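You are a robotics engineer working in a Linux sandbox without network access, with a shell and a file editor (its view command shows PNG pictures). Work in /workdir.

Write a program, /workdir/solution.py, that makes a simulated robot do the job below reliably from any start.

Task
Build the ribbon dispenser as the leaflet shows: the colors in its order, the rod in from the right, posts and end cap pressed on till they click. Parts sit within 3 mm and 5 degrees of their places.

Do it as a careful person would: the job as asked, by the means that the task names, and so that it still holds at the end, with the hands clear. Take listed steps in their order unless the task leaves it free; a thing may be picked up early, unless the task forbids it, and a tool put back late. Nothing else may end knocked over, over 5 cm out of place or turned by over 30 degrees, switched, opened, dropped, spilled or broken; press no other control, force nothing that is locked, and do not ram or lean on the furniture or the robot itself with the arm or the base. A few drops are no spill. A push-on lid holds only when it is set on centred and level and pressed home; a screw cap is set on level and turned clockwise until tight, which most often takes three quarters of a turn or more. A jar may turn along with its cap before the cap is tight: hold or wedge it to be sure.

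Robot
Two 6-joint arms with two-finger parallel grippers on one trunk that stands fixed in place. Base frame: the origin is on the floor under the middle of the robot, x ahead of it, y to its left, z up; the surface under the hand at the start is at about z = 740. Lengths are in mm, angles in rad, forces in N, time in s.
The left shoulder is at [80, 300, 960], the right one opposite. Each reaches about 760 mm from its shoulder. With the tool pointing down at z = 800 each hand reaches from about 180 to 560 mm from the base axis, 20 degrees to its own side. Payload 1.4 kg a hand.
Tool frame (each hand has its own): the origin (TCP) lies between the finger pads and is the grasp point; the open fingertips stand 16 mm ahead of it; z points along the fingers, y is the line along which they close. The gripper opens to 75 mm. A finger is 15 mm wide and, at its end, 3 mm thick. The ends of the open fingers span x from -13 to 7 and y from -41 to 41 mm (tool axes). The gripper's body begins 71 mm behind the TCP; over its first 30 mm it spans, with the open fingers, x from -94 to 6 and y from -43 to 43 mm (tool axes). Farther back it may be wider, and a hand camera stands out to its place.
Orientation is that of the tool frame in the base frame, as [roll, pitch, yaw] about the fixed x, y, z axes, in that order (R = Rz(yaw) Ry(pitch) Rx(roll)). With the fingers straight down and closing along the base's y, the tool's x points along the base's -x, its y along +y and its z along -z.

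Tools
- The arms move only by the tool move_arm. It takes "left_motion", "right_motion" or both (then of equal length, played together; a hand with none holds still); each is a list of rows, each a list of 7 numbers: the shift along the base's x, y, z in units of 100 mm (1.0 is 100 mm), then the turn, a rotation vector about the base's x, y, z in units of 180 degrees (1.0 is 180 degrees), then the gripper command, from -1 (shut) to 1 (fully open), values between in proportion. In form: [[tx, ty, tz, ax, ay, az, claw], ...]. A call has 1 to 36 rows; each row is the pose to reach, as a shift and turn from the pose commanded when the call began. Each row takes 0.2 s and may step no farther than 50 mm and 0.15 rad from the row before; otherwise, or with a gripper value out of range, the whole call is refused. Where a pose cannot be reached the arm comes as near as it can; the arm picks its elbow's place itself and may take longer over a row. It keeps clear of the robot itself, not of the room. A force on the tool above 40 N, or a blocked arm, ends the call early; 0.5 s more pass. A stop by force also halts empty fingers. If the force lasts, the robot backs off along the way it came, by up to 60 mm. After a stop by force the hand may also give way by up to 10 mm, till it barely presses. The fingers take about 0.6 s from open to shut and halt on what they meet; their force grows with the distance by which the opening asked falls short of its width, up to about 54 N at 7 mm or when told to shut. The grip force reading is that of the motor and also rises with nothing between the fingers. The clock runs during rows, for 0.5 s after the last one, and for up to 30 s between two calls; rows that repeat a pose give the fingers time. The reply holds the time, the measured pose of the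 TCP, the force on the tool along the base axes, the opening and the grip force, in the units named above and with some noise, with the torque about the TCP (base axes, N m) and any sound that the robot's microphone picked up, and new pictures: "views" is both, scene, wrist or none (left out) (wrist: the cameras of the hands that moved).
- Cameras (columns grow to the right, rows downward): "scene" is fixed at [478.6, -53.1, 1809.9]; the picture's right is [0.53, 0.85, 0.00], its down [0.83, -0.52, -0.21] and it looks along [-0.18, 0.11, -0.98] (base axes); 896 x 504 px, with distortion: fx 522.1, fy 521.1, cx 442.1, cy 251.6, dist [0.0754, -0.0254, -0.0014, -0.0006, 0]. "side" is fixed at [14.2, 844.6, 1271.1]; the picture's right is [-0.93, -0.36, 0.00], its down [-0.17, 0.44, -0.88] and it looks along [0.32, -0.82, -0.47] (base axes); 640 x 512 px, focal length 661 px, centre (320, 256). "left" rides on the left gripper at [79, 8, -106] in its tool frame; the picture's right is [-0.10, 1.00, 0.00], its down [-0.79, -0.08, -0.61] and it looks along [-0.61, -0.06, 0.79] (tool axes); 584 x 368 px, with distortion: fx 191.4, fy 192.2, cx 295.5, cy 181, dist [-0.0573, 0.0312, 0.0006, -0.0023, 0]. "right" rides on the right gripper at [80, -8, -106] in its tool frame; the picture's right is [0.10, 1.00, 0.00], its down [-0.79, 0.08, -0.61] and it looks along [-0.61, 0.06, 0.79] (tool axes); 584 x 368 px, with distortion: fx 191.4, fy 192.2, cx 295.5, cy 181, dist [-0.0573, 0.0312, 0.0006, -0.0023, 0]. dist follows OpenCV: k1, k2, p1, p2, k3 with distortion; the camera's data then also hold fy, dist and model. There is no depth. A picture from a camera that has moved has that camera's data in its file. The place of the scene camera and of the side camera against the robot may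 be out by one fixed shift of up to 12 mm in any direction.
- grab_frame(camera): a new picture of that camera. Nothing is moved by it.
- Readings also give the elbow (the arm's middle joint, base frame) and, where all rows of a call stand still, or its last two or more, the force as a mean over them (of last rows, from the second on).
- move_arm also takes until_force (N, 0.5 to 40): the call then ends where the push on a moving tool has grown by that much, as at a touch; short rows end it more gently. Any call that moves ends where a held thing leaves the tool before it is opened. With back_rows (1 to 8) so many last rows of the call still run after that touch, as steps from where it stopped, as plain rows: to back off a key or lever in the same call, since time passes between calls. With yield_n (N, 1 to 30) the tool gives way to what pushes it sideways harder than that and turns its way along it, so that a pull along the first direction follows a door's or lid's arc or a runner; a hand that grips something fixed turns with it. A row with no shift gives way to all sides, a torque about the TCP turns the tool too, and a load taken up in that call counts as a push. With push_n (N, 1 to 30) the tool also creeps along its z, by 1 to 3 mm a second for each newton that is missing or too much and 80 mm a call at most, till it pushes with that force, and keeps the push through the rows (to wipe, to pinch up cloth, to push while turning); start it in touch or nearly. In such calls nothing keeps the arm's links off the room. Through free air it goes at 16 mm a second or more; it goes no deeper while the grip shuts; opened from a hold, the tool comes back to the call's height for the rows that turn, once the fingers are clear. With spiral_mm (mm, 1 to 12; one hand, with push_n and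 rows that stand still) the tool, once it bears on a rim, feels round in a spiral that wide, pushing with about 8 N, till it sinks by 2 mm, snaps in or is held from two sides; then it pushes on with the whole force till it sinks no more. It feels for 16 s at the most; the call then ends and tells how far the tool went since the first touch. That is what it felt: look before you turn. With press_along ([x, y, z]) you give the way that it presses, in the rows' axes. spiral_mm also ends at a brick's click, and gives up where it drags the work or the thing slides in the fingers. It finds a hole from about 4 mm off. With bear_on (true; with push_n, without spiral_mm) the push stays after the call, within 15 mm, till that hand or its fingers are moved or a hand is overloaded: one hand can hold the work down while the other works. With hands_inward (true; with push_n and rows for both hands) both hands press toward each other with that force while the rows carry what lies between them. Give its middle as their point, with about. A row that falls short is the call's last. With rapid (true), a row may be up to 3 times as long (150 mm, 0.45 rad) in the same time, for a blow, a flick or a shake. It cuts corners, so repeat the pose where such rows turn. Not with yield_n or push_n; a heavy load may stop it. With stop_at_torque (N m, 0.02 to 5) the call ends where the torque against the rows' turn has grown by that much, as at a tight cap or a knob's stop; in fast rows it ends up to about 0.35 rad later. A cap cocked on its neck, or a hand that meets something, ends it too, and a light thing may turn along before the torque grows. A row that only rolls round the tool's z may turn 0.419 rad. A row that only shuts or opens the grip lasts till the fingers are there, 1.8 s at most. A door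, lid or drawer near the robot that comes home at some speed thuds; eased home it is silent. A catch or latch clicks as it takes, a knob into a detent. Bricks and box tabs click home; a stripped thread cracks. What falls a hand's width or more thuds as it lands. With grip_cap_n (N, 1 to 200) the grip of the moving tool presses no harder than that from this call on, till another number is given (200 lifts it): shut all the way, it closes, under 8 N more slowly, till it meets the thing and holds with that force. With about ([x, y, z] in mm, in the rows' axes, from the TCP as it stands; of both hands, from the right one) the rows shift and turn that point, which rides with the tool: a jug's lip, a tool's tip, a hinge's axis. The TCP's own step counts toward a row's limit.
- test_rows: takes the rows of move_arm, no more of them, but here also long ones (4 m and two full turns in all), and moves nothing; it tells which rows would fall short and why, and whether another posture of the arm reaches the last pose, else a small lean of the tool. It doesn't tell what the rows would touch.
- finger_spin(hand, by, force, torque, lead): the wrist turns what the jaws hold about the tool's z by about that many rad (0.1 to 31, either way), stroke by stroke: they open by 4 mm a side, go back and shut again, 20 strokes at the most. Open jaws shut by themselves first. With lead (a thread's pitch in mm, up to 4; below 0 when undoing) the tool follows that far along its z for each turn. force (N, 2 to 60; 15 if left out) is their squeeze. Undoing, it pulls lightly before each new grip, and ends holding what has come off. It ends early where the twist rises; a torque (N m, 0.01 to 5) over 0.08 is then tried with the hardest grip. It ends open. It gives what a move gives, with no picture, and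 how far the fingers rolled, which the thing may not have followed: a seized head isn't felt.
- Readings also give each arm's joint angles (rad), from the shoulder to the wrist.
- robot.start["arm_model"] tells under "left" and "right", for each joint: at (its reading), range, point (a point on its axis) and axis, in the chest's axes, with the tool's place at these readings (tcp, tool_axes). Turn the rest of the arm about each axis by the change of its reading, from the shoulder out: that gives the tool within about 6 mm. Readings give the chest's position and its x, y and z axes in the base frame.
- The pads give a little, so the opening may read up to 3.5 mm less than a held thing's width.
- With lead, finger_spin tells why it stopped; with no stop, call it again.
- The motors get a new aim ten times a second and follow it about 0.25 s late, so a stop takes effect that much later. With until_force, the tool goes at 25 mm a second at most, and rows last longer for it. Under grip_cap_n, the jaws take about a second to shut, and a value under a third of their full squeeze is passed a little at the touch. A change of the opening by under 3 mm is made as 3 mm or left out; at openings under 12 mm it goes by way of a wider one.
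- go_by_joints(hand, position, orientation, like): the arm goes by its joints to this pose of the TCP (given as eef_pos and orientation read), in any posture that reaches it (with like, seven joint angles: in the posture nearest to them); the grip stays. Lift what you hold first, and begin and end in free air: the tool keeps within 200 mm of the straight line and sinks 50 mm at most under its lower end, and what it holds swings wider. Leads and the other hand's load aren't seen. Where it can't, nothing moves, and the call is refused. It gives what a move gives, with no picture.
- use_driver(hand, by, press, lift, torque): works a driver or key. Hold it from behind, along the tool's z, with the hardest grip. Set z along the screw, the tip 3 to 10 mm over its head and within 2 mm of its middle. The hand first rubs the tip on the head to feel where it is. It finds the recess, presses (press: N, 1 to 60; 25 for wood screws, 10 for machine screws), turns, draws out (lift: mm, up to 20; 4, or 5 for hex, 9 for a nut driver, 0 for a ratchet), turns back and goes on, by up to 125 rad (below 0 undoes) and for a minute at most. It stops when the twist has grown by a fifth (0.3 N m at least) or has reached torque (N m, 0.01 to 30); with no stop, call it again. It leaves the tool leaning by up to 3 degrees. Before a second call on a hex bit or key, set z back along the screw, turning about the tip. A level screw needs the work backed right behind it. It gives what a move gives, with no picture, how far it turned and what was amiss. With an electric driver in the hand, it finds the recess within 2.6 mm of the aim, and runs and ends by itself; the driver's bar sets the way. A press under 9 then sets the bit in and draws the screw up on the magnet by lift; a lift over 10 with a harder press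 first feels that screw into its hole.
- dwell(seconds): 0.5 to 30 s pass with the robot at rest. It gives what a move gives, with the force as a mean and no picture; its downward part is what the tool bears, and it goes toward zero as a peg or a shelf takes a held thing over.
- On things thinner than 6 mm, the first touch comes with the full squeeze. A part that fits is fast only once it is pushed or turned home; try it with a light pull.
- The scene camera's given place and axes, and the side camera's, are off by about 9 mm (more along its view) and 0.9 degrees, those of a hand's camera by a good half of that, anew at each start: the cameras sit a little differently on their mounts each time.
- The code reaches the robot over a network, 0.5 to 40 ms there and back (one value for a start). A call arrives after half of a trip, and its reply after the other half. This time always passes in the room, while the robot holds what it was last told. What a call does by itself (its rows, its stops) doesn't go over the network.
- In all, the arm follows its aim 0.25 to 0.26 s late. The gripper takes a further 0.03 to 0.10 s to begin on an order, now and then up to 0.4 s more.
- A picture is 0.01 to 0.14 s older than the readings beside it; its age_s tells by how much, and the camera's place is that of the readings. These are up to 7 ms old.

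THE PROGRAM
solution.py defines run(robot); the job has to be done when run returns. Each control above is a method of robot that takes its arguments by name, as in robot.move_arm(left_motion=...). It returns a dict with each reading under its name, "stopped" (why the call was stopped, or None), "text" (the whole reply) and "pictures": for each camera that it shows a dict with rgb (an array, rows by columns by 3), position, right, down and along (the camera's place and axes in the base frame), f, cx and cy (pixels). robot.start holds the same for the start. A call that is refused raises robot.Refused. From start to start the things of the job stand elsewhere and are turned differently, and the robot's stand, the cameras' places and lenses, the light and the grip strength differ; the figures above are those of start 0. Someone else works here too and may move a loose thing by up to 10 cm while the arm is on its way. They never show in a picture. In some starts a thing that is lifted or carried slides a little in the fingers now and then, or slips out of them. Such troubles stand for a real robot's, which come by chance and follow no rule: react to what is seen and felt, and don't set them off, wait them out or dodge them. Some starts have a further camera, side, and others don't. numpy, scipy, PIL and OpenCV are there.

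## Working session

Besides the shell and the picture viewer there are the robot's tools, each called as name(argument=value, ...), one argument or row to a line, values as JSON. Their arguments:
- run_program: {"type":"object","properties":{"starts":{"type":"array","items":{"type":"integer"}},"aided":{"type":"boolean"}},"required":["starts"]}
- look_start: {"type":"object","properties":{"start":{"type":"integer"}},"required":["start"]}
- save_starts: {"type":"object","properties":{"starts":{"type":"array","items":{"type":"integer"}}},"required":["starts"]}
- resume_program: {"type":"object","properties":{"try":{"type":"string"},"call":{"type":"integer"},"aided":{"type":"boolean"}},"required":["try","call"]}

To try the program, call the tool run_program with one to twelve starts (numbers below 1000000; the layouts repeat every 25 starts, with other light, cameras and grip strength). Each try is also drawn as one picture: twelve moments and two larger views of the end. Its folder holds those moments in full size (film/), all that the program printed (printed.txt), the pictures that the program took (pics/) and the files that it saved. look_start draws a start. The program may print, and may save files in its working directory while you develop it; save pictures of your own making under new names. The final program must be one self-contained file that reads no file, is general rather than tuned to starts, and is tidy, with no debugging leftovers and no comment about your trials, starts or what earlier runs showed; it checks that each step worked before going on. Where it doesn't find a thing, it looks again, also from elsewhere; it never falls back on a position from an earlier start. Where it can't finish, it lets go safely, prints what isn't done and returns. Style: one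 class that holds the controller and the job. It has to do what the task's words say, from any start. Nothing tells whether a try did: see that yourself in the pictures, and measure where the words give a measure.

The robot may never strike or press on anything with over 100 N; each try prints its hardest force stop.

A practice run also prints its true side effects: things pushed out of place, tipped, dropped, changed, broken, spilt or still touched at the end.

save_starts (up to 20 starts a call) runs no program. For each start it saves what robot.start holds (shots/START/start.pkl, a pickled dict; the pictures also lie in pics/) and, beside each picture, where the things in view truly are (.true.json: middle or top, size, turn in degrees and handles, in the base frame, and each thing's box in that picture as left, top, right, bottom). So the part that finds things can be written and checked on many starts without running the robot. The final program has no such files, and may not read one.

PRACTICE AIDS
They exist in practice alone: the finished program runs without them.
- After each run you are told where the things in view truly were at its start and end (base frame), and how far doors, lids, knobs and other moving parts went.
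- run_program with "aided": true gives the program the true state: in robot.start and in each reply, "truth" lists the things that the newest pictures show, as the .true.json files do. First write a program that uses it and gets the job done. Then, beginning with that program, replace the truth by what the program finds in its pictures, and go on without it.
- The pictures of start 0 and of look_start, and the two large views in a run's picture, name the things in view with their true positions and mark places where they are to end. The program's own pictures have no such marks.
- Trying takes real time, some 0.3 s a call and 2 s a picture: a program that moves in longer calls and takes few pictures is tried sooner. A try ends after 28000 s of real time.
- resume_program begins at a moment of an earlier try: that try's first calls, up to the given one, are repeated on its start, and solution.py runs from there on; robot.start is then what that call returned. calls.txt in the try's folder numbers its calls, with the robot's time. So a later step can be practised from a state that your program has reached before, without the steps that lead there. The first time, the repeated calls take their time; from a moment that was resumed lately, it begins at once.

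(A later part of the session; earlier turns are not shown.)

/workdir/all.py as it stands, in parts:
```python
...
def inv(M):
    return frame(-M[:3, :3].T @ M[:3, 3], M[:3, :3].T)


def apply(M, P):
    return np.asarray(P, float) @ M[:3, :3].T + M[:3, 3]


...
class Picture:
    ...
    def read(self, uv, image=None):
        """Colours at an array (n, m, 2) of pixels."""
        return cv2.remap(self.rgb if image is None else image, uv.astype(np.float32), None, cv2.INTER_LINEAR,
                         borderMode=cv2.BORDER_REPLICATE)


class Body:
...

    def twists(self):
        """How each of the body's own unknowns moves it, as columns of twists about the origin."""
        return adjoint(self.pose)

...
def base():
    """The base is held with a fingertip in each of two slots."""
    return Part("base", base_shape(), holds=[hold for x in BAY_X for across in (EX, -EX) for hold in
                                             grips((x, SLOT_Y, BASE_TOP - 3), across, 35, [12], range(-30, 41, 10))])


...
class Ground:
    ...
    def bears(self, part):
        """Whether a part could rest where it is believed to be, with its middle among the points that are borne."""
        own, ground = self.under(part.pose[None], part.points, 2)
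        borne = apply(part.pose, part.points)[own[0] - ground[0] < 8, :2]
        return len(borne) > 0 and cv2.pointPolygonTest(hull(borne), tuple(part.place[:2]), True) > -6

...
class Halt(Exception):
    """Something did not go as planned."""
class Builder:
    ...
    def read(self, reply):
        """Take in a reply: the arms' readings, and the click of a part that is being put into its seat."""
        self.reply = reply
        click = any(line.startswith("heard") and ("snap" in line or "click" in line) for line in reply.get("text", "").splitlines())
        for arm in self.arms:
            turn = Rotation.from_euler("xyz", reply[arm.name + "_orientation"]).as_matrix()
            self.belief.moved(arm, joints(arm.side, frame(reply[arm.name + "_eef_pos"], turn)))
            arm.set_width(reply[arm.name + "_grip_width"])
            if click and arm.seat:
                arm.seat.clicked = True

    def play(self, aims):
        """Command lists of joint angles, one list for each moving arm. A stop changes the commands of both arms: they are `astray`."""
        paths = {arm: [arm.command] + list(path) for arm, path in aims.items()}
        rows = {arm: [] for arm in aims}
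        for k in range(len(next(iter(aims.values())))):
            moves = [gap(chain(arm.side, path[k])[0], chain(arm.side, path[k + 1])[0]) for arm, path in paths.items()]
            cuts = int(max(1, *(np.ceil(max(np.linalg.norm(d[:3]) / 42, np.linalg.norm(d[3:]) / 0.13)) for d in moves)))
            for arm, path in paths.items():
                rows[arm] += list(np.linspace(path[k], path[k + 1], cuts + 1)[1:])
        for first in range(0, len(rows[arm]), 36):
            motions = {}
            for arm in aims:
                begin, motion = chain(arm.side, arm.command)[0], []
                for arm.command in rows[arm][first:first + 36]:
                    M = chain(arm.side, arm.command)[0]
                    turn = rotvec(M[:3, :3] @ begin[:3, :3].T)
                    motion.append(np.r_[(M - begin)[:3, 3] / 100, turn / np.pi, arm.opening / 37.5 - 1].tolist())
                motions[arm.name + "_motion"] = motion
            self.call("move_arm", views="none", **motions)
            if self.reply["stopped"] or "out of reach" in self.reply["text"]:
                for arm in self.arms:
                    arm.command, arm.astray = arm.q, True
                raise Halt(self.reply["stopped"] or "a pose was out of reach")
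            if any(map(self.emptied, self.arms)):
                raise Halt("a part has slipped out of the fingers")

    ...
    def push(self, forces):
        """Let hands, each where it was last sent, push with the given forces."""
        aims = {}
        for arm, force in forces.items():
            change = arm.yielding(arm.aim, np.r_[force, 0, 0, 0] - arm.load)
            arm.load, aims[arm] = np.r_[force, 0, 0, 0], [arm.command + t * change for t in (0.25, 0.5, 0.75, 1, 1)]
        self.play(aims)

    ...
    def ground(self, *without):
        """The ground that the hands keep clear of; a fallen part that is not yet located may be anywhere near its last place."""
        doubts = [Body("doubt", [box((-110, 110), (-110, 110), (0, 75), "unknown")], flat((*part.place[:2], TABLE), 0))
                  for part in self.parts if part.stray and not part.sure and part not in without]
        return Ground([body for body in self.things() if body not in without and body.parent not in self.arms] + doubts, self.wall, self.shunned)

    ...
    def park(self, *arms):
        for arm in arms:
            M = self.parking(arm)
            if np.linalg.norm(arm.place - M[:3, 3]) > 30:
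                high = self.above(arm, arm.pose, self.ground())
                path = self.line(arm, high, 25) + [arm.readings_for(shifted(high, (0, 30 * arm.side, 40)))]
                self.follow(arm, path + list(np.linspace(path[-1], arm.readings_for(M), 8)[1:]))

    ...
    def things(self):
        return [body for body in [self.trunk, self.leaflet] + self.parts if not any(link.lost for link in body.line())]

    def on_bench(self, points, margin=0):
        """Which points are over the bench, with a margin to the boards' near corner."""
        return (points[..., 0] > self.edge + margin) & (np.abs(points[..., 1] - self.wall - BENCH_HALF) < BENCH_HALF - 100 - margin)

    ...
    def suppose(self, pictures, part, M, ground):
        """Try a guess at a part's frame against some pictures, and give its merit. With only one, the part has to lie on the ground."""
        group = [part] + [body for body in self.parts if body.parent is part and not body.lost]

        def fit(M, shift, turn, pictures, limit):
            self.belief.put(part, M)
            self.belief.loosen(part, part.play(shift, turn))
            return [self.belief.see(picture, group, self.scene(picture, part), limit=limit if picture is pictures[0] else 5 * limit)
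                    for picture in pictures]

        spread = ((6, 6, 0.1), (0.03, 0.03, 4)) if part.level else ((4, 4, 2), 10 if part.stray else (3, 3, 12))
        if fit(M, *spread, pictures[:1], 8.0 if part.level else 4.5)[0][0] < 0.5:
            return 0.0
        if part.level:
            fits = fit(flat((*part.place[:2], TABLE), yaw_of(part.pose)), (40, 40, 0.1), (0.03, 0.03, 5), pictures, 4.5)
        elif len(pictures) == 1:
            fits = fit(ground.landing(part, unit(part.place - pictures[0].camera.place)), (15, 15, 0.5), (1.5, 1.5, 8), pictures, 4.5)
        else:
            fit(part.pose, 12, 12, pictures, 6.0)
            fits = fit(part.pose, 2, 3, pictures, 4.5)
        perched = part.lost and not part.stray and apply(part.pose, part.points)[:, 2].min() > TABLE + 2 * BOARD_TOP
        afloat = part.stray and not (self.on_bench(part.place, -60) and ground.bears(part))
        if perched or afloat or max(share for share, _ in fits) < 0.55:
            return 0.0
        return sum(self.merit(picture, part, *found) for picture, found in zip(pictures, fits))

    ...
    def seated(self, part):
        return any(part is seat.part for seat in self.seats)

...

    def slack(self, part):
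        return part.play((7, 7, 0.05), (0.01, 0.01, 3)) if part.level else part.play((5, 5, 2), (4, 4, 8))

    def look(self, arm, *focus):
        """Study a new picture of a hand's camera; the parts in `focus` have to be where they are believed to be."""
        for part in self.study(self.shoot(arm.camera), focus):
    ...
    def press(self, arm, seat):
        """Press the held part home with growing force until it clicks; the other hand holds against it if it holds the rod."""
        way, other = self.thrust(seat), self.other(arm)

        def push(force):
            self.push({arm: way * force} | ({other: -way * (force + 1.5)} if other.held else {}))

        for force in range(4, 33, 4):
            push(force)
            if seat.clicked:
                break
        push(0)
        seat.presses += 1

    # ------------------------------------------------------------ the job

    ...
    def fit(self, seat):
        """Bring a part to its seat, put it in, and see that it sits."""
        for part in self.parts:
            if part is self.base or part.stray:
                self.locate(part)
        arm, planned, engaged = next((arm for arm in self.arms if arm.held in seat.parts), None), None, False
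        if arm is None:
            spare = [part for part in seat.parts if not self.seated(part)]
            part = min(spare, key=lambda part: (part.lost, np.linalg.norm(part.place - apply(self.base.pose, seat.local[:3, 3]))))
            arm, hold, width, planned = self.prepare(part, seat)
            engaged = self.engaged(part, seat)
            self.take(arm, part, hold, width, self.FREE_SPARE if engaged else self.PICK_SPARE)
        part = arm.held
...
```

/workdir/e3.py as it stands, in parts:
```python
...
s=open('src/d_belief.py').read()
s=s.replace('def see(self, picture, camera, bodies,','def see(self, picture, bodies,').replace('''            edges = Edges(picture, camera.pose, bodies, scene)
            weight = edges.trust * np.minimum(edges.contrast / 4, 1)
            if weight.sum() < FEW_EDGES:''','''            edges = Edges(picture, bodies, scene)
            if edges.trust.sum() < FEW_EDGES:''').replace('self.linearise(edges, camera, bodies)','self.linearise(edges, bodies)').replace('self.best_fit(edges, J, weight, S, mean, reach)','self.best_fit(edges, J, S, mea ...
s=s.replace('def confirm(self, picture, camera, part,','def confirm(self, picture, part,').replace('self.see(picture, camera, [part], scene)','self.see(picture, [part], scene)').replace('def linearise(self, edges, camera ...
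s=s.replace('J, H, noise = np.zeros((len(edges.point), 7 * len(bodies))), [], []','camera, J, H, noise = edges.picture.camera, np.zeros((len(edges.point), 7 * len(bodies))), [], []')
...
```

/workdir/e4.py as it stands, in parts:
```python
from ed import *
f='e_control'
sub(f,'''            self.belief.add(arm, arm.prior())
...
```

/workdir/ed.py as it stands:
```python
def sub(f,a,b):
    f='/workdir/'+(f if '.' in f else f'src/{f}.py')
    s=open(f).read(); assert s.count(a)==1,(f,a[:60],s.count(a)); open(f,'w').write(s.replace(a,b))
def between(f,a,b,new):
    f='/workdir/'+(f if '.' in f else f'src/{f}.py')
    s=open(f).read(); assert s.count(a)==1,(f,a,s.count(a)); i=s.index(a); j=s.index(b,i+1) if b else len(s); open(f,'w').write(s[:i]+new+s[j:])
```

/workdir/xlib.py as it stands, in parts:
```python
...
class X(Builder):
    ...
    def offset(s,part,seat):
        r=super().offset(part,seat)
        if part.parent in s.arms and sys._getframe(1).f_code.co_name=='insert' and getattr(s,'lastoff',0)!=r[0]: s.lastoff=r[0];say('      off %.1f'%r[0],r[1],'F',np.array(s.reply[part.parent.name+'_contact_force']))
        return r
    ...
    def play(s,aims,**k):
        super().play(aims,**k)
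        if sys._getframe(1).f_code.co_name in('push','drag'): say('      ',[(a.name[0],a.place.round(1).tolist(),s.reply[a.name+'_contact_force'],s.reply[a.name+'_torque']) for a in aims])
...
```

```bash
cd /workdir; grep -n "PEG_TOP\b" src/b_shapes.py | head -3; cat > t66.py <<'E'
import glob,re,numpy as np
v=[];K=[]
for f in sorted(glob.glob('runs/03[5-8]_*/log.txt')+glob.glob('runs/042_*/log.txt')):
    t=open(f).read()
    for m in re.finditer(r'insert \w+ post <(\S+) (\S+) (\d+)\|[^\n]*\n((?:\s.*\n|\d+ \d+s park.*\n)*?)\d+ \d+s press \w+ post\n\s+(\[.*\n)((?:\s+[\[!].*\n)+)',t):
        v.append(round(eval(m[5])[0][1][2]-int(m[3]),1));L=m[6].split('\n');K.append(next((i+1 for i,l in enumerate(L) if 'snap' in l),None))
print(sorted(v));print(K)
E
python3 t66.py; grep -n -B22 -A6 "HALT a pose was out" runs/042_start65/log.txt | grep -v "meeting\|vantage" | cut -c1-260; grep -n -B8 -A22 "purple spool is out of reach" runs/042_start74/log.txt | cut -c1-200
```

```text
78:PEG_X, PEG_Y, PEG_TOP = (-84.0, 84.0), -48.0, 36.0
112:    solids += [lathe([(BASE_TOP, 2.8), (PEG_TOP - 1, 2.8), (PEG_TOP, 1.8)], "brass", (x, PEG_Y, 0), sides=12) for x in PEG_X]
[-1.7, -1.7, -1.6, -1.4, -1.4, -1.3, -1.1, -1.1, -1.0, -0.8, -0.7, -0.7, -0.7, -0.7, -0.7, -0.6, -0.6, -0.6, -0.5, -0.5, -0.4, -0.4, -0.4, -0.3, -0.3, -0.3, -0.3, -0.1, -0.1, -0.1, 0.0, 0.0, 0.0, 0.0, 0.0, 0.1, 0.1, 0.1, 0.1, 0.2, 0.3, 0.3, 0.3, 0.3, 0.4, 0.4, 0.4, 0.5, 0.5, 0.5, 0.5, 0.5, 0.5, 0.6, 0.6, 0.6, 0.7, 0.8, 1.0, 1.0, 1.0, 1.0, 1.2, 1.2, 1.2, 1.3, 1.3, 1.4, 1.4, 1.4, 1.8, 1.9, 2.1]
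[2, 2, 3, 3, 2, 3, 2, 2, 2, 2, 1, 2, 2, 2, 3, 2, 2, 2, 1, 2, 2, 3, 1, 3, 3, 2, 2, 2, 2, 3, 2, 2, 3, 2, 2, 2, 3, 2, 2, 1, 3, 2, 3, 2, 1, 3, 2, 3, 1, 2, 2, 2, 2, 2, 2, 3, 3, 3, 2, 2, 3, None, 2, 2, 2, 3, 2, 3, 2, 1, 1, 2, 2]
410-       [('l', [370.6, 249.6, 803.3], [-0.8, 1.2, -0.7], [-0.06, 0.07, -0.02]), ('r', [387.1, 44.4, 798.3], [0.2, -2.1, 0.5], [0.07, -0.04, -0.06])]
411-       [('r', [387.7, 45.7, 799.4], [0.2, -0.6, 0.0], [-0.05, -0.02, -0.05])]
412-       [('r', [387.2, 44.9, 798.6], [0.5, 1.5, -0.1], [-0.04, -0.01, -0.09])]
413-411 750s fit post
414-411 750s prepare post post
415-  plan -> (left <3 1 4|yaw -160 lean 19 side 0> 16 <301 222 785|yaw 24 lean 20 side 0> None) 0.2s
416-411 750s take left post <3 1 4|yaw -160 lean 19 side 0> 16 16
417-411 750s park right
418-    v103 l [post] rod 9 base9 purp7 rod4 post9 divi3 bar8 post9 
419-    shut 14.4 50.0
420-    v104 l [base,post] base8 spoo9 rod 10 pink8 gree8 yell7 purp6 post9 end 10 divi9 divi8 divi10 divi9 divi2 bar10 
421-419 772s insert left post <301 222 785|yaw 24 lean 20 side 0>
422-      off 25.8 [-0.4 -1.3  0. ] F [ 0.2 -0.6  0.1]
423-    v105 l [base,post] base8 spoo9 pink7 gree8 yell7 purp6 post6 post6 end 10 divi7 divi9 divi9 divi4 
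424-      off 11.2 [-1.3 -1.3  0. ] F [0.  0.2 0.2]
425-      off 12.1 [1.4 1.2 0. ] F [1.  0.4 0.2]
426-      off 1.7 [0.4 0.4 0. ] F [0.7 0.  0.2]
427-425 778s press left post
428-       [('l', [302.0, 221.6, 786.4], [0.1, -0.5, 8.7], [0.03, -0.01, 0.01])]
429-       [('l', [301.5, 221.7, 786.1], [-0.8, 0.1, 11.5], [0.06, -0.01, -0.04])]
430-       [('l', [301.4, 221.8, 785.6], [-0.8, 0.0, 15.0], [0.04, -0.04, -0.01])]
431-   ! 429 left hand out of reach, approached as far as the arm can: row 4 (row 4: the arm would meet the robot's body; short by 6.0 mm and 0.017 rad) | heard: snap
432:HALT a pose was out of reach
433-437 793s fit post
434-437 793s prepare post post
435-  plan -> (left <3 1 4|yaw -160 lean 19 side 0> 16 <301 222 785|yaw 24 lean 20 side 0> None) 0.2s
436-437 793s take left post <3 1 4|yaw -160 lean 19 side 0> 16 9
437-    v106 l [post] base8 spoo9 rod 9 pink8 gree8 yell7 purp7 post8 end 10 divi8 divi9 divi9 divi9 divi5 bar9 
438-    shut 14.4 49.8
379-418 676s inspect
380-  vantage -> (2.8 <406 64 890|yaw -130 lean 2 side 7>) 0.1s
381-418 676s park right
382-    v97 l [base,divi,divi,divi,divi,divi,pink,gree,yell,purp,rod,end ,post,post,bar] base7 base7 rod 8 spoo9 pink7 pink8 gree7 gree7 yell5 yell5 purp7 purp7 bar5 bar5 end 7 end 7 divi8 divi7 post9
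383-  vantage -> (2.7 <435 -81 864|yaw -25 lean 0 side 10>) 0.1s
384-422 692s park left
385-    v98 r [base,divi,divi,divi,divi,divi,pink,gree,yell,purp,rod,end ,post,post,bar] base8 rod 9 spoo10 purp7 purp9 yell8 yell9 gree7 gree7 pink8 pink8 rod7 rod5 divi8 divi8 end 10 divi9 divi8 bar
386-425 704s centre purple spool
387:HALT the purple spool is out of reach
388-425 704s centre purple spool
389:HALT the purple spool is out of reach
390-425 704s inspect
391-  vantage -> (2.8 <405 52 889|yaw -88 lean 6 side 1>) 0.1s
392-425 704s park right
393-    v99 l [base,divi,divi,divi,divi,divi,pink,gree,yell,purp,rod,end ,post,post,bar] base7 base7 rod 8 pink7 pink8 gree7 gree7 yell6 yell6 purp7 purp8 bar4 bar1 end 6 end 6 post4 divi7 divi7 divi6
394-  vantage -> (2.7 <415 -40 867|yaw -31 lean 9 side 4>) 0.1s
395-428 715s park left
396-    v100 r [base,divi,divi,divi,divi,divi,pink,gree,yell,purp,rod,end ,post,post,bar] base8 rod 9 spoo10 yell9 gree9 purp8 pink8 pink8 rod8 rod9 end 9 bar8 bar8 divi8 divi8 divi9 divi9 divi9 divi9
397-431 725s centre purple spool
398-    v101 r [purp] base9 spoo9 rod 9 purp8 yell9 gree8 pink7 rod7 bar9 divi9 divi8 end 10 divi9 divi9 divi9 
399-    centre 30.7 [413.4 -51.5 831.5] [0.3, 0.1, -0.4]
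400-442 739s inspect
401-  vantage -> (2.8 <439 83 896|yaw 69 lean 1 side -5>) 0.1s
402-442 739s park right
403-    v102 l [base,divi,divi,divi,divi,divi,pink,gree,yell,purp,rod,end ,post,post,bar] spoo9 base8 base8 gree8 gree8 pink8 pink8 yell7 yell6 end 9 divi8 divi8 divi7 divi7 bar6 bar6 
404-  vantage -> (2.7 <389 -18 883|yaw 106 lean 17 side -5>) 0.1s
405-445 748s park left
406-    v103 r [base,divi,divi,divi,divi,divi,pink,gree,yell,purp,rod,end ,post,post,bar] base9 spoo9 purp8 purp8 yell7 yell8 gree8 gree8 rod7 rod8 pink8 pink7 bar9 post7 post7 divi8 divi8 divi8 divi8
407-448 760s park left
408-448 760s park right
409-    misfit divider [ 0.6 -0.3 -0.7] [-0.1  1.4 -0. ] doubt [0.3 0.2 0.4 0.5 0.6 0.4]
410-    misfit divider [-0.2 -0.5 -0.6] [-0.  -0.2 -0. ] doubt [0.3 0.2 0.3 0.5 0.5 0.3]
411-    misfit divider [ 0.5 -0.5 -0.7] [-0.  -0.7  0. ] doubt [0.3 0.2 0.4 0.5 0.4 0.3]
```

```bash
cd /workdir; python3 - <<'E'
from ed import *
sub('e_control','''    def slack(self, part):
''','''    def slack(self, part):
        """By how much a part may have shifted unseen. Once the rod is in its holes, it can only slide."""
        if part is self.rod and self.seated(part):
            return part.play((5, 0.3, 0.3), 0.1, self.base.pose)
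''')
sub('e_control','''        afloat = part.stray and not (self.on_bench(part.place, -60) and ground.bears(part))
        if perched or afloat or max''','''        afloat = part.stray and not (self.on_bench(part.place, -60) and ground.bears(part))
        buried = part.stray and any(body.contains(part.place) for body in self.things() if body is not part and self.rod not in (body, part))
        if perched or afloat or buried or max''')
sub('c_view','''    def twists(self):
        """How each of the body's own''','''    def contains(self, point):
        point = apply(inv(self.pose), point)
        return any(np.all(solid.normals @ point < solid.offsets) for solid in self.solids)

    def twists(self):
        """How each of the body's own''')
sub('f_job','''            if seat.clicked:
                break
        push(0)
''','''            if seat.clicked:
                break
            if self.offset(arm.held, seat)[0] > 5.5:
                raise Halt(f"the {seat.name} bears on its rim")
        push(0)
''')
sub('e_control','''                    arm.command, arm.astray = arm.q, True
                raise Halt(self.reply["stopped"] or''','''                    arm.command, arm.astray = arm.q, True
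                self.shunned += [arm.pose for arm in aims]
                raise Halt(self.reply["stopped"] or''')
sub('f_job','''        """Bring a part to its seat, put it in, and see that it sits."""
''','''        """Bring a part to its seat, put it in, and see that it sits."""
        if seat.part:
            return
''')
sub('e_control','''            if click and arm.seat:
                arm.seat.clicked = True
''','''            if click and arm.seat and arm.seat.clicks:
                arm.seat.part = arm.held
''')
E
grep -n "clicked\|\.holds()" src/*.py xlib.py x7.py | cut -c1-170; cat x7.py
```

```text
src/c_wparts.py:137:        self.part, self.clicked, self.presses = None, False, 0
src/c_wparts.py:140:        return bool(self.part or self.clicked)
src/e_control.py:878:                if seat.clicked or left < gate - seat.probe + (2.5 if bearing > 1.5 else 4.5):
src/f_job.py:11:            if seat.clicked:
src/f_job.py:132:            seat.clicked, on_base = False, inv(self.base.pose) @ planned
src/f_job.py:148:        if not seat.clicked and part is not self.rod:
src/f_job.py:171:                seat.part, seat.clicked = None, False
src/f_job.py:209:            if seat and seat.holds():
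src/f_job.py:220:            elif seat and seat.holds():

# ---- injected drops
DROP=dict(divider=0.1,spool=0.45,rod=0.6,cap=0.6,post=0.3,bar=0.6)
RNG=np.random.default_rng()
_get=Spy.__getattr__
def _getattr(s,name):
    f=_get(s,name)
    if name!='move_arm': return f
    def g(**k):
        job=s.__dict__.pop('armed',None)
        if not job: return f(**k)
        hand,width=job;rows=k[hand+'_motion'];i=int(RNG.integers(min(2,len(rows)-1),len(rows)))
        rows=[list(r) for r in rows[:i+3]];rows+=[list(rows[-1])]*max(0,i+3-len(rows))
        for r in rows[i:]: r[6]=min((width+8)/37.5-1,1)
        f(**{**k,hand+'_motion':rows[:36]});r=f(views='none',**{hand+'_motion':[[0]*6+[-1]]*2})
        say('INJECTED at',np.round(r[hand+'_eef_pos']),'row',i,'width',r[hand+'_grip_width']);return dict(r,stopped='injected drop')
    return g
Spy.__getattr__=_getattr
_follow=X.follow
def follow(s,arm,path,free=True):
    part=arm.held;who=sys._getframe(1).f_code.co_name
    if part and not part.level and not arm.seat and not getattr(part,'tested',0) and (who=='travel' or who=='glide' and RNG.random()<0.15):
        part.tested=1
        if RNG.random()<DROP[part.name.split()[-1]]: s.robot.armed=(arm.name,arm.width);s.victim=part
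    _follow(s,arm,path,free)
X.follow=follow
_attempt=X.attempt
def attempt(s,step,*a,**k):
    try: return _attempt(s,step,*a,**k)
    except Halt as e:
        if step.__name__!='g' or not a or not isinstance(a[-1],Seat): raise
        seat=a[-1];bad=[p for p in s.parts if p.stray or p.lost] or [p for p in seat.parts if all(p is not t.part for t in s.seats)][:1]
        say('GAVE UP',seat.name,e,[(p.name,p.place.round()) for p in bad]);print('GAVE UP',seat.name,e)
        for arm in s.arms:
            if arm.held: s.let_go(arm,10)
        for p in bad: p.stray=False;p.sure=True
        if len(a)==1: seat.part=next((p for p in bad if p in seat.parts),seat.parts[0])
        if seat.name in('divider','rod') and len(s.seats)>5: 
            for t in s.seats[5 if seat.name=='divider' else 10:11]: t.part=t.part or t.parts[0]
X.attempt=attempt
```

```bash
cd /workdir && ls && grep -n "clicked\|holds()" src/*.py && diff -r src_042 src
```

```text
all.py
armfit.py
armfit2.py
ba.py
crop.py
dev.py
devv.py
e1.py
e2.py
e3.py
e4.py
ed.py
ev.sh
ev2.sh
explib.py
final.sh
geofit.py
head.txt
kin.py
lg.sh
lh.sh
mk.sh
mont.py
off.py
pics
resume.txt
runs
shots
solution.py
src
src_025
src_030
src_032
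src_035
src_038
src_042
src_old
start0
t1.py
t10.py
t11.py
t12.py
t13.py
t14.py
t15.py
t16.py
t17.py
t18.py
t19.py
t2.py
t20.py
t21.py
t22.py
t23.py
t24.py
t25.py
t26.py
t27.py
t28.py
t29.py
t3.py
t30.py
t31.py
t32.py
t33.py
t34.py
t35.py
t36.py
t37.py
t38.py
t39.py
t4.py
t40.py
t41.py
t42.py
t43.py
t44.py
t45.py
t46.py
t47.py
t48.py
t49.py
t5.py
t50.py
t51.py
t52.py
t53.py
t54.py
t55.py
t56.py
t57.py
t58.py
t59.py
t6.py
t60.py
t61.py
t62.py
t63.py
t64.py
t65.py
t66.py
t7.py
t8.py
t9.py
tail.txt
tmp
tr.py
x1.py
x10.py
x11.py
x12.py
x13.py
x14.py
x2.py
x3.py
x4.py
x5.py
x6.py
x7.py
x8.py
x9.py
xlib.py
zoom.py
src/c_wparts.py:137:        self.part, self.clicked, self.presses = None, False, 0
src/c_wparts.py:140:        return bool(self.part or self.clicked)
src/e_control.py:878:                if seat.clicked or left < gate - seat.probe + (2.5 if bearing > 1.5 else 4.5):
src/f_job.py:11:            if seat.clicked:
src/f_job.py:132:            seat.clicked, on_base = False, inv(self.base.pose) @ planned
src/f_job.py:148:        if not seat.clicked and part is not self.rod:
src/f_job.py:171:                seat.part, seat.clicked = None, False
src/f_job.py:209:            if seat and seat.holds():
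src/f_job.py:220:            elif seat and seat.holds():
diff -r src_042/c_view.py src/c_view.py
85a86,89
>     def contains(self, point):
>         point = apply(inv(self.pose), point)
>         return any(np.all(solid.normals @ point < solid.offsets) for solid in self.solids)
> 
diff -r src_042/e_control.py src/e_control.py
63,64c63,64
<             if click and arm.seat:
<                 arm.seat.clicked = True
---
>             if click and arm.seat and arm.seat.clicks:
>                 arm.seat.part = arm.held
87a88
>                 self.shunned += [arm.pose for arm in aims]
273c274,275
<         if perched or afloat or max(share for share, _ in fits) < 0.55:
---
>         buried = part.stray and any(body.contains(part.place) for body in self.things() if body is not part and self.rod not in (body, part))
>         if perched or afloat or buried or max(share for share, _ in fits) < 0.55:
355a358,360
>         """By how much a part may have shifted unseen. Once the rod is in its holes, it can only slide."""
>         if part is self.rod and self.seated(part):
>             return part.play((5, 0.3, 0.3), 0.1, self.base.pose)
diff -r src_042/f_job.py src/f_job.py
12a13,14
>             if self.offset(arm.held, seat)[0] > 5.5:
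>                 raise Halt(f"the {seat.name} bears on its rim")
113a116,117
>         if seat.part:
>             return
```

```bash
cd /workdir && cat src/f_job.py
```

```text
    def press(self, arm, seat):
        """Press the held part home with growing force until it clicks; the other hand holds against it if it holds the rod."""
        way, other = self.thrust(seat), self.other(arm)

        def push(force):
            self.push({arm: way * force} | ({other: -way * (force + 1.5)} if other.held else {}))

        for force in range(4, 33, 4):
            push(force)
            if seat.clicked:
                break
            if self.offset(arm.held, seat)[0] > 5.5:
                raise Halt(f"the {seat.name} bears on its rim")
        push(0)
        seat.presses += 1

    # ------------------------------------------------------------ the job

    def site(self):
        """Where the base is to stand: facing the robot, near both arms, with room to be turned."""
        spots = grid(np.arange(self.edge + 65, 620, 4), np.arange(-160, 240, 4))
        cramp = np.maximum(np.hypot(*BASE_HALF) + 14 - self.ground(self.base).space(spots), 0)
        return flat((*spots[np.argmin(np.linalg.norm(spots - (390, 10), axis=1) + 12 * cramp)], TABLE), -np.pi / 2)

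    def place_base(self):
        """Slide the base to its site, then turn it there, with new grips as the arms' reach asks for them."""
        for _ in range(6):
            self.locate(self.base)
            site, now = self.site(), self.base.pose
            shift, turn = site[:3, 3] - now[:3, 3], wrap(yaw_of(site) - yaw_of(now))
            if np.linalg.norm(shift) < 25 and abs(turn) < 7 * DEG:
                return
            slide = [shifted(now, t * shift) for t in spaced(0, 1, 20 / np.linalg.norm(shift))[1:]] if np.linalg.norm(shift) > 10 else []
            swing = [(slide or [now])[-1] @ turned(EZ, angle) for angle in spaced(0, turn / DEG, 12)[1:]]
            ground, options = self.ground(self.base), []
            for arm in self.arms:
                costs = np.array([ground.costs(arm, pose @ self.base.grips, 35, 39) for pose in [now] + slide + swing])
                for hold, cost in zip(self.base.grips, costs.T):
                    steps = int(np.cumprod(np.isfinite(cost)).sum())
                    if steps > 1:
                        options.append((cost[:steps].mean() + cost[0] - steps, steps - 1, arm, hold))
            if not options:
                raise Halt("no hand can move the base")
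            _, steps, arm, hold = min(options, key=lambda option: option[0])
            self.take(arm, self.base, hold, 35, 4)
            for poses in (slide[:steps], swing[:max(steps - len(slide), 0)]):
                self.drag(arm, [pose @ hold for pose in poses])
            self.leave_base(arm)
            self.look(arm, self.base)
        raise Halt("the base could not be brought to face the robot")

    def drag(self, arm, frames):
        """Move a hand that holds the base through the frames, with the pull that the base's friction is felt to take."""
        last = arm.pose
        for M in frames + frames[-1:]:
            self.play({arm: self.lead(arm, self.line(arm, M, 10, last))})
            arm.load = -np.r_[self.reply[arm.name + "_contact_force"], self.reply[arm.name + "_torque"]] * (1, 1, 0, 0, 0, 1)
            last = M
            if np.linalg.norm(arm.load[:3]) > 22:
                raise Halt("the base sticks")
        if frames:
            self.relax(arm)

    def leave_base(self, arm):
        self.let_go(arm, 4, flat((*self.base.place[:2], TABLE), yaw_of(self.base.pose)))

    def lay_out(self):
        """The seats of the parts, in the leaflet's order."""
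        self.seats = (
            [Seat("divider", self.dividers, (x, SLOT_Y, SLOT_FLOOR + DIVIDER_HALF[2]), (0.3, 0.5), -EZ, [BASE_TOP - SLOT_FLOOR]) for x in SLOT_X]
            + [Seat(colour + " spool", [self.spools[colour]], (x, SLOT_Y, REST_Z), ((2, 0.4, 0.3), 1), -EZ, [47], drop=9.5)
               for colour, x in zip(self.order, BAY_X)]
            + [Seat("rod", [self.rod], (-1, SLOT_Y, REST_Z), ((3, 0.4, 0.2), 0.15), -EX, list(SLOT_X[::-1] + ROD_HALF + 1), 1.5, arms=["right"]),
               Seat("end cap", [self.cap], (-102, SLOT_Y, REST_Z), ((1.5, 0.5, 0.4), 0.5), EX, [14], 0.7, clicks=True, arms=["left"])]
            + [Seat("post", self.posts, (x, PEG_Y, BASE_TOP + POST_HALF), ((0.2, 0.2, 0.8), 0.5), -EZ, [PEG_TOP - BASE_TOP], clicks=True)
               for x in PEG_X]
            + [Seat("bar", [self.bar], (0, PEG_Y, BASE_TOP + POST_HALF + POST_SHOULDER + BAR_HALF[2]), (0.5, 0.5), -EZ, [10])])

    def seat_of(self, part):
        return next(seat for seat in self.seats if part in seat.parts)

    def hold_rod(self):
        """Hold the rod by its head, lightly pushed home."""
        arm, seat = self.right, self.seat_of(self.rod)
        way = self.base.pose[:3, :3] @ seat.way
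        cost, turn = self.ground(self.rod).holds(arm, self.rod, [self.rod.pose], self.FREE_SPARE + 4, way)
        j = np.argmin(cost + 99 * self.rod.demerits)
        if np.isinf(cost[j]):
            raise Halt("the rod's head is out of reach")
        self.take(arm, self.rod, self.rod.turns[turn[j]] @ self.rod.grips[j], 2 * HEAD_R, self.FREE_SPARE + 4)
        arm.seat = seat
        self.push({arm: 3 * way})

    def leave_rod(self, force):
        """Push the rod's head toward the last divider and let go of it there. Too much force would leave that divider leaning."""
        arm = self.right
        for share in (1, 0.35):
            self.push({arm: share * force * self.base.pose[:3, :3] @ arm.seat.way})
        self.let_go(arm, self.FREE_SPARE, seat=arm.seat)

    def regrip(self, arm, seat):
        """The hand that is to put a held part into its seat, and its frame there; the part changes hands if it has to."""
        part = arm.held
        self.rise(arm)
        for hand in (arm, self.other(arm)):
            if hand is arm or self.hand_over(arm, seat):
                cost, _, planned = self.delivery(hand, [self.course(seat)], self.FREE_SPARE, self.thrust(seat))
                if cost < 6 + 6 * (hand is not arm) and hand.name in seat.arms:
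                    return hand, planned
        self.put_aside(part.parent)
        raise Halt(f"the {part.name} was held awkwardly")

    def fit(self, seat):
        """Bring a part to its seat, put it in, and see that it sits."""
        if seat.part:
            return
        for part in self.parts:
            if part is self.base or part.stray:
                self.locate(part)
        arm, planned, engaged = next((arm for arm in self.arms if arm.held in seat.parts), None), None, False
        if arm is None:
            spare = [part for part in seat.parts if not self.seated(part)]
            part = min(spare, key=lambda part: (part.lost, np.linalg.norm(part.place - apply(self.base.pose, seat.local[:3, 3]))))
            arm, hold, width, planned = self.prepare(part, seat)
            engaged = self.engaged(part, seat)
            self.take(arm, part, hold, width, self.FREE_SPARE if engaged else self.PICK_SPARE)
        part = arm.held
        if planned is None:
            arm, planned = self.regrip(arm, seat)
        if not engaged:
            seat.clicked, on_base = False, inv(self.base.pose) @ planned
            self.rise(arm)
            self.travel(arm, self.carry(arm, planned, self.course(seat)[0]))
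            self.look(arm, self.base, part)
            if np.linalg.norm((self.base.pose @ on_base - planned)[:3, 3]) > 20:
                raise Halt("the base has been moved")
            if not seat.way[2]:
                self.glide(arm, self.carry(arm, planned, self.course(seat)[0]), 10)
        if part is self.cap:
            self.hold_rod()
        self.insert(arm, seat, planned)
        if seat.clicks:
            self.press(arm, seat)
        self.let_go(arm, self.FREE_SPARE, seat=seat)
        if part is self.cap:
            self.leave_rod(4.5)
        if not seat.clicked and part is not self.rod:
            self.study(self.shoot(arm.camera), [self.base, part])
            self.locate(part)
            shift, turn = self.misfit(part, seat)
            if shift > 2.5 + np.max(seat.rattle[0]) or turn > 6 or seat.clicks and (seat.presses < 3 or shift > 2):
                raise Halt(f"the {part.name} does not sit right")
        seat.part = part

    def inspect(self):
        """Look at the dispenser from both sides. A seat counts as empty again if the pictures speak against its part."""
        self.locate(self.base)
        evidence = dict.fromkeys(self.seats, 0.0)
        for seat in self.seats:
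            self.belief.loosen(seat.part, seat.part.play(*seat.rattle, self.base.pose @ seat.local))
        for arm in self.arms:
            if picture := self.view(apply(self.base.pose, (-50 * arm.side, SLOT_Y, 82)), [arm]):
                self.study(picture, [self.base] + [seat.part for seat in self.seats])
                for seat in self.seats:
                    share, count = self.belief.see(picture, [seat.part], self.scene(picture), np.inf)
                    evidence[seat] += self.merit(picture, seat.part, share + 0.1, count)
        for seat in self.seats:
            if evidence[seat] < -15 and seat.part not in self.posts:
                seat.part.lost, seat.part.sure, seat.part.stray = True, False, True
                seat.part, seat.clicked = None, False

    def play_taken(self, seat):
        """How far a part sits to the right of its seat's middle."""
        return apply(inv(self.base.pose), seat.part.place)[0] - seat.local[0, 3]

    def centre(self, seat):
        """Ease a spool to the middle of its bay: the fingertips feel for the dividers' tops, then close just short of holding it."""
        part, width, across, options = seat.part, 2 * SPOOL_HALF, self.base.pose[:3, 0], []
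        ground, halfway = self.ground(*self.spools.values()), shifted(part.pose, 1.2 * EZ - across * self.play_taken(seat) / 2)
        for arm in self.arms:
            cost, turn = ground.holds(arm, part, [halfway], self.FREE_SPARE)
            cost[part.widths != width] = np.inf
            j = cost.argmin()
            options.append((cost[j], arm, inv(part.pose) @ halfway @ part.turns[turn[j]] @ part.grips[j]))
        cost, arm, hold = min(options, key=lambda option: option[0])
        if np.isinf(cost):
            raise Halt(f"the {part.name} is out of reach")
        M = self.reach(arm, part, hold, width, self.FREE_SPARE)
        self.glide(arm, shifted(M, -6 * EZ), 2, False)
        aside = across @ (M[:3, 3] - apply(self.base.pose, seat.local[:3, 3])) + 0.2 * self.play_taken(seat)
        M = shifted(M, EZ * (arm.place[2] + 1.8 - M[2, 3]) - aside * across)
        self.glide(arm, M, 1, False)
        self.home_in(arm, M, (2.5, 0.7, 1.0))
        self.grip(arm, width + 1)
        self.settle(part, seat)
        self.let_go(arm, self.FREE_SPARE)

    def push_rod_home(self):
        self.hold_rod()
        self.leave_rod(6.5)

    def recover(self, patience):
        """After a mishap: get the hands into free air. They put down what they hold once it has seen more mishaps than `patience`."""
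        if any(arm.held for arm in self.arms):
            self.call("dwell", seconds=0.5)
        for arm in filter(self.emptied, self.arms):
            part, seat, arm.held, arm.seat = arm.held, arm.seat, None, None
            if seat and seat.holds():
                self.settle(part, seat)
            else:
                self.belief.put(part, part.pose)
                part.lost, part.sure, part.stray = True, False, not part.level
        for arm in self.arms:
            part, seat = arm.held, arm.seat
            if seat or arm.load.any():
                self.relax(arm)
            if part is self.base:
                self.leave_base(arm)
            elif seat and seat.holds():
                self.let_go(arm, self.FREE_SPARE, seat=seat)
            elif seat:
                out = max(seat.gates[0] + 15 - self.offset(part, seat)[0], 5) * self.base.pose[:3, :3] @ -seat.way
                self.glide(arm, shifted(arm.pose, out), 8, False)
                arm.seat = None
            if arm.astray:
                self.glide(arm, shifted(self.above(arm, arm.pose, self.ground()), 15 * EZ), 10, False)
                self.jump(arm, arm.q)
        for arm in self.arms:
            arm.mishaps += 1
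            if arm.held and (arm.mishaps > patience or self.confused):
                arm.mishaps = 0
                self.put_aside(arm)
        if self.confused and self.seats:
            self.calibrate()

    def attempt(self, step, *arguments, tries=10):
        """Do a step, trying again after each mishap; a fit that breaks down numerically counts as one."""
        for _ in range(tries):
            try:
                self.recover(2 if step == self.fit else 0)
                return step(*arguments)
            except (Halt, ValueError, cv2.error) as mishap:
                trouble = str(mishap)
        raise Halt(trouble)

    def build(self):
        for arm in self.arms:
            self.attempt(self.jump, arm, arm.readings_for(self.parking(arm)))
        self.attempt(self.survey)
        self.lay_out()
        self.assemble()

    def assemble(self):
        """Fill the seats in their order. The posts are stood up before the rod is taken, or they might roll away."""
        if not any(seat.part for seat in self.seats):
            self.attempt(self.place_base)
        for seat in self.seats:
            if not seat.part:
                if self.rod in seat.parts:
                    for post, peg in zip(self.posts, self.seats[-3:-1]):
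                        self.attempt(self.prepare, post, peg)
                self.attempt(self.fit, seat)
        self.tidy()

    def tidy(self):
        """Put back what has come off. The spools and the rod have play along the rod: bring each near the middle of its place."""
        for _ in range(3):
            self.attempt(self.inspect)
            empty = [seat for seat in self.seats if not seat.part]
            for seat in empty:
                if seat.parts not in ([self.cap], [self.bar]):
                    raise Halt(f"the {seat.name} has come out of its seat")
                self.attempt(self.fit, seat)
            loose = [seat for seat in self.seats if seat.drop and abs(self.play_taken(seat)) > 1.75]
            for seat in loose:
                with contextlib.suppress(Halt):
                    self.attempt(self.centre, seat, tries=2)
            if not empty + loose:
                break
        if self.play_taken(self.seat_of(self.cap)) > 1.3:
            with contextlib.suppress(Halt):
                self.attempt(self.push_rod_home, tries=2)

    def withdraw(self):
        """Leave the hands empty and clear of everything. A part that cannot be put aside is let go just above what is under it."""
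        for arm in self.arms:
            for _ in range(2):
                try:
                    self.attempt(self.park, arm, tries=3)
                    break
                except Halt:
                    with contextlib.suppress(Halt):
                        self.glide(arm, shifted(arm.pose, -EZ * (self.headroom(arm, [arm.pose], self.ground())[0] + 14)), 5, False)
                        self.let_go(arm, self.PICK_SPARE)

    def run(self):
        """Do the job, and tell what is not done."""
        try:
            self.build()
        except Halt as trouble:
            print(f"Stopped, because {trouble}.")
        self.withdraw()
        undone = [seat.name for seat in self.seats if not seat.part or np.any(np.greater(self.misfit(seat.part, seat), (4, 12)))]
        print("Not done: " + (", ".join(undone) or "anything") if undone or not self.seats else "The dispenser is built.")
```

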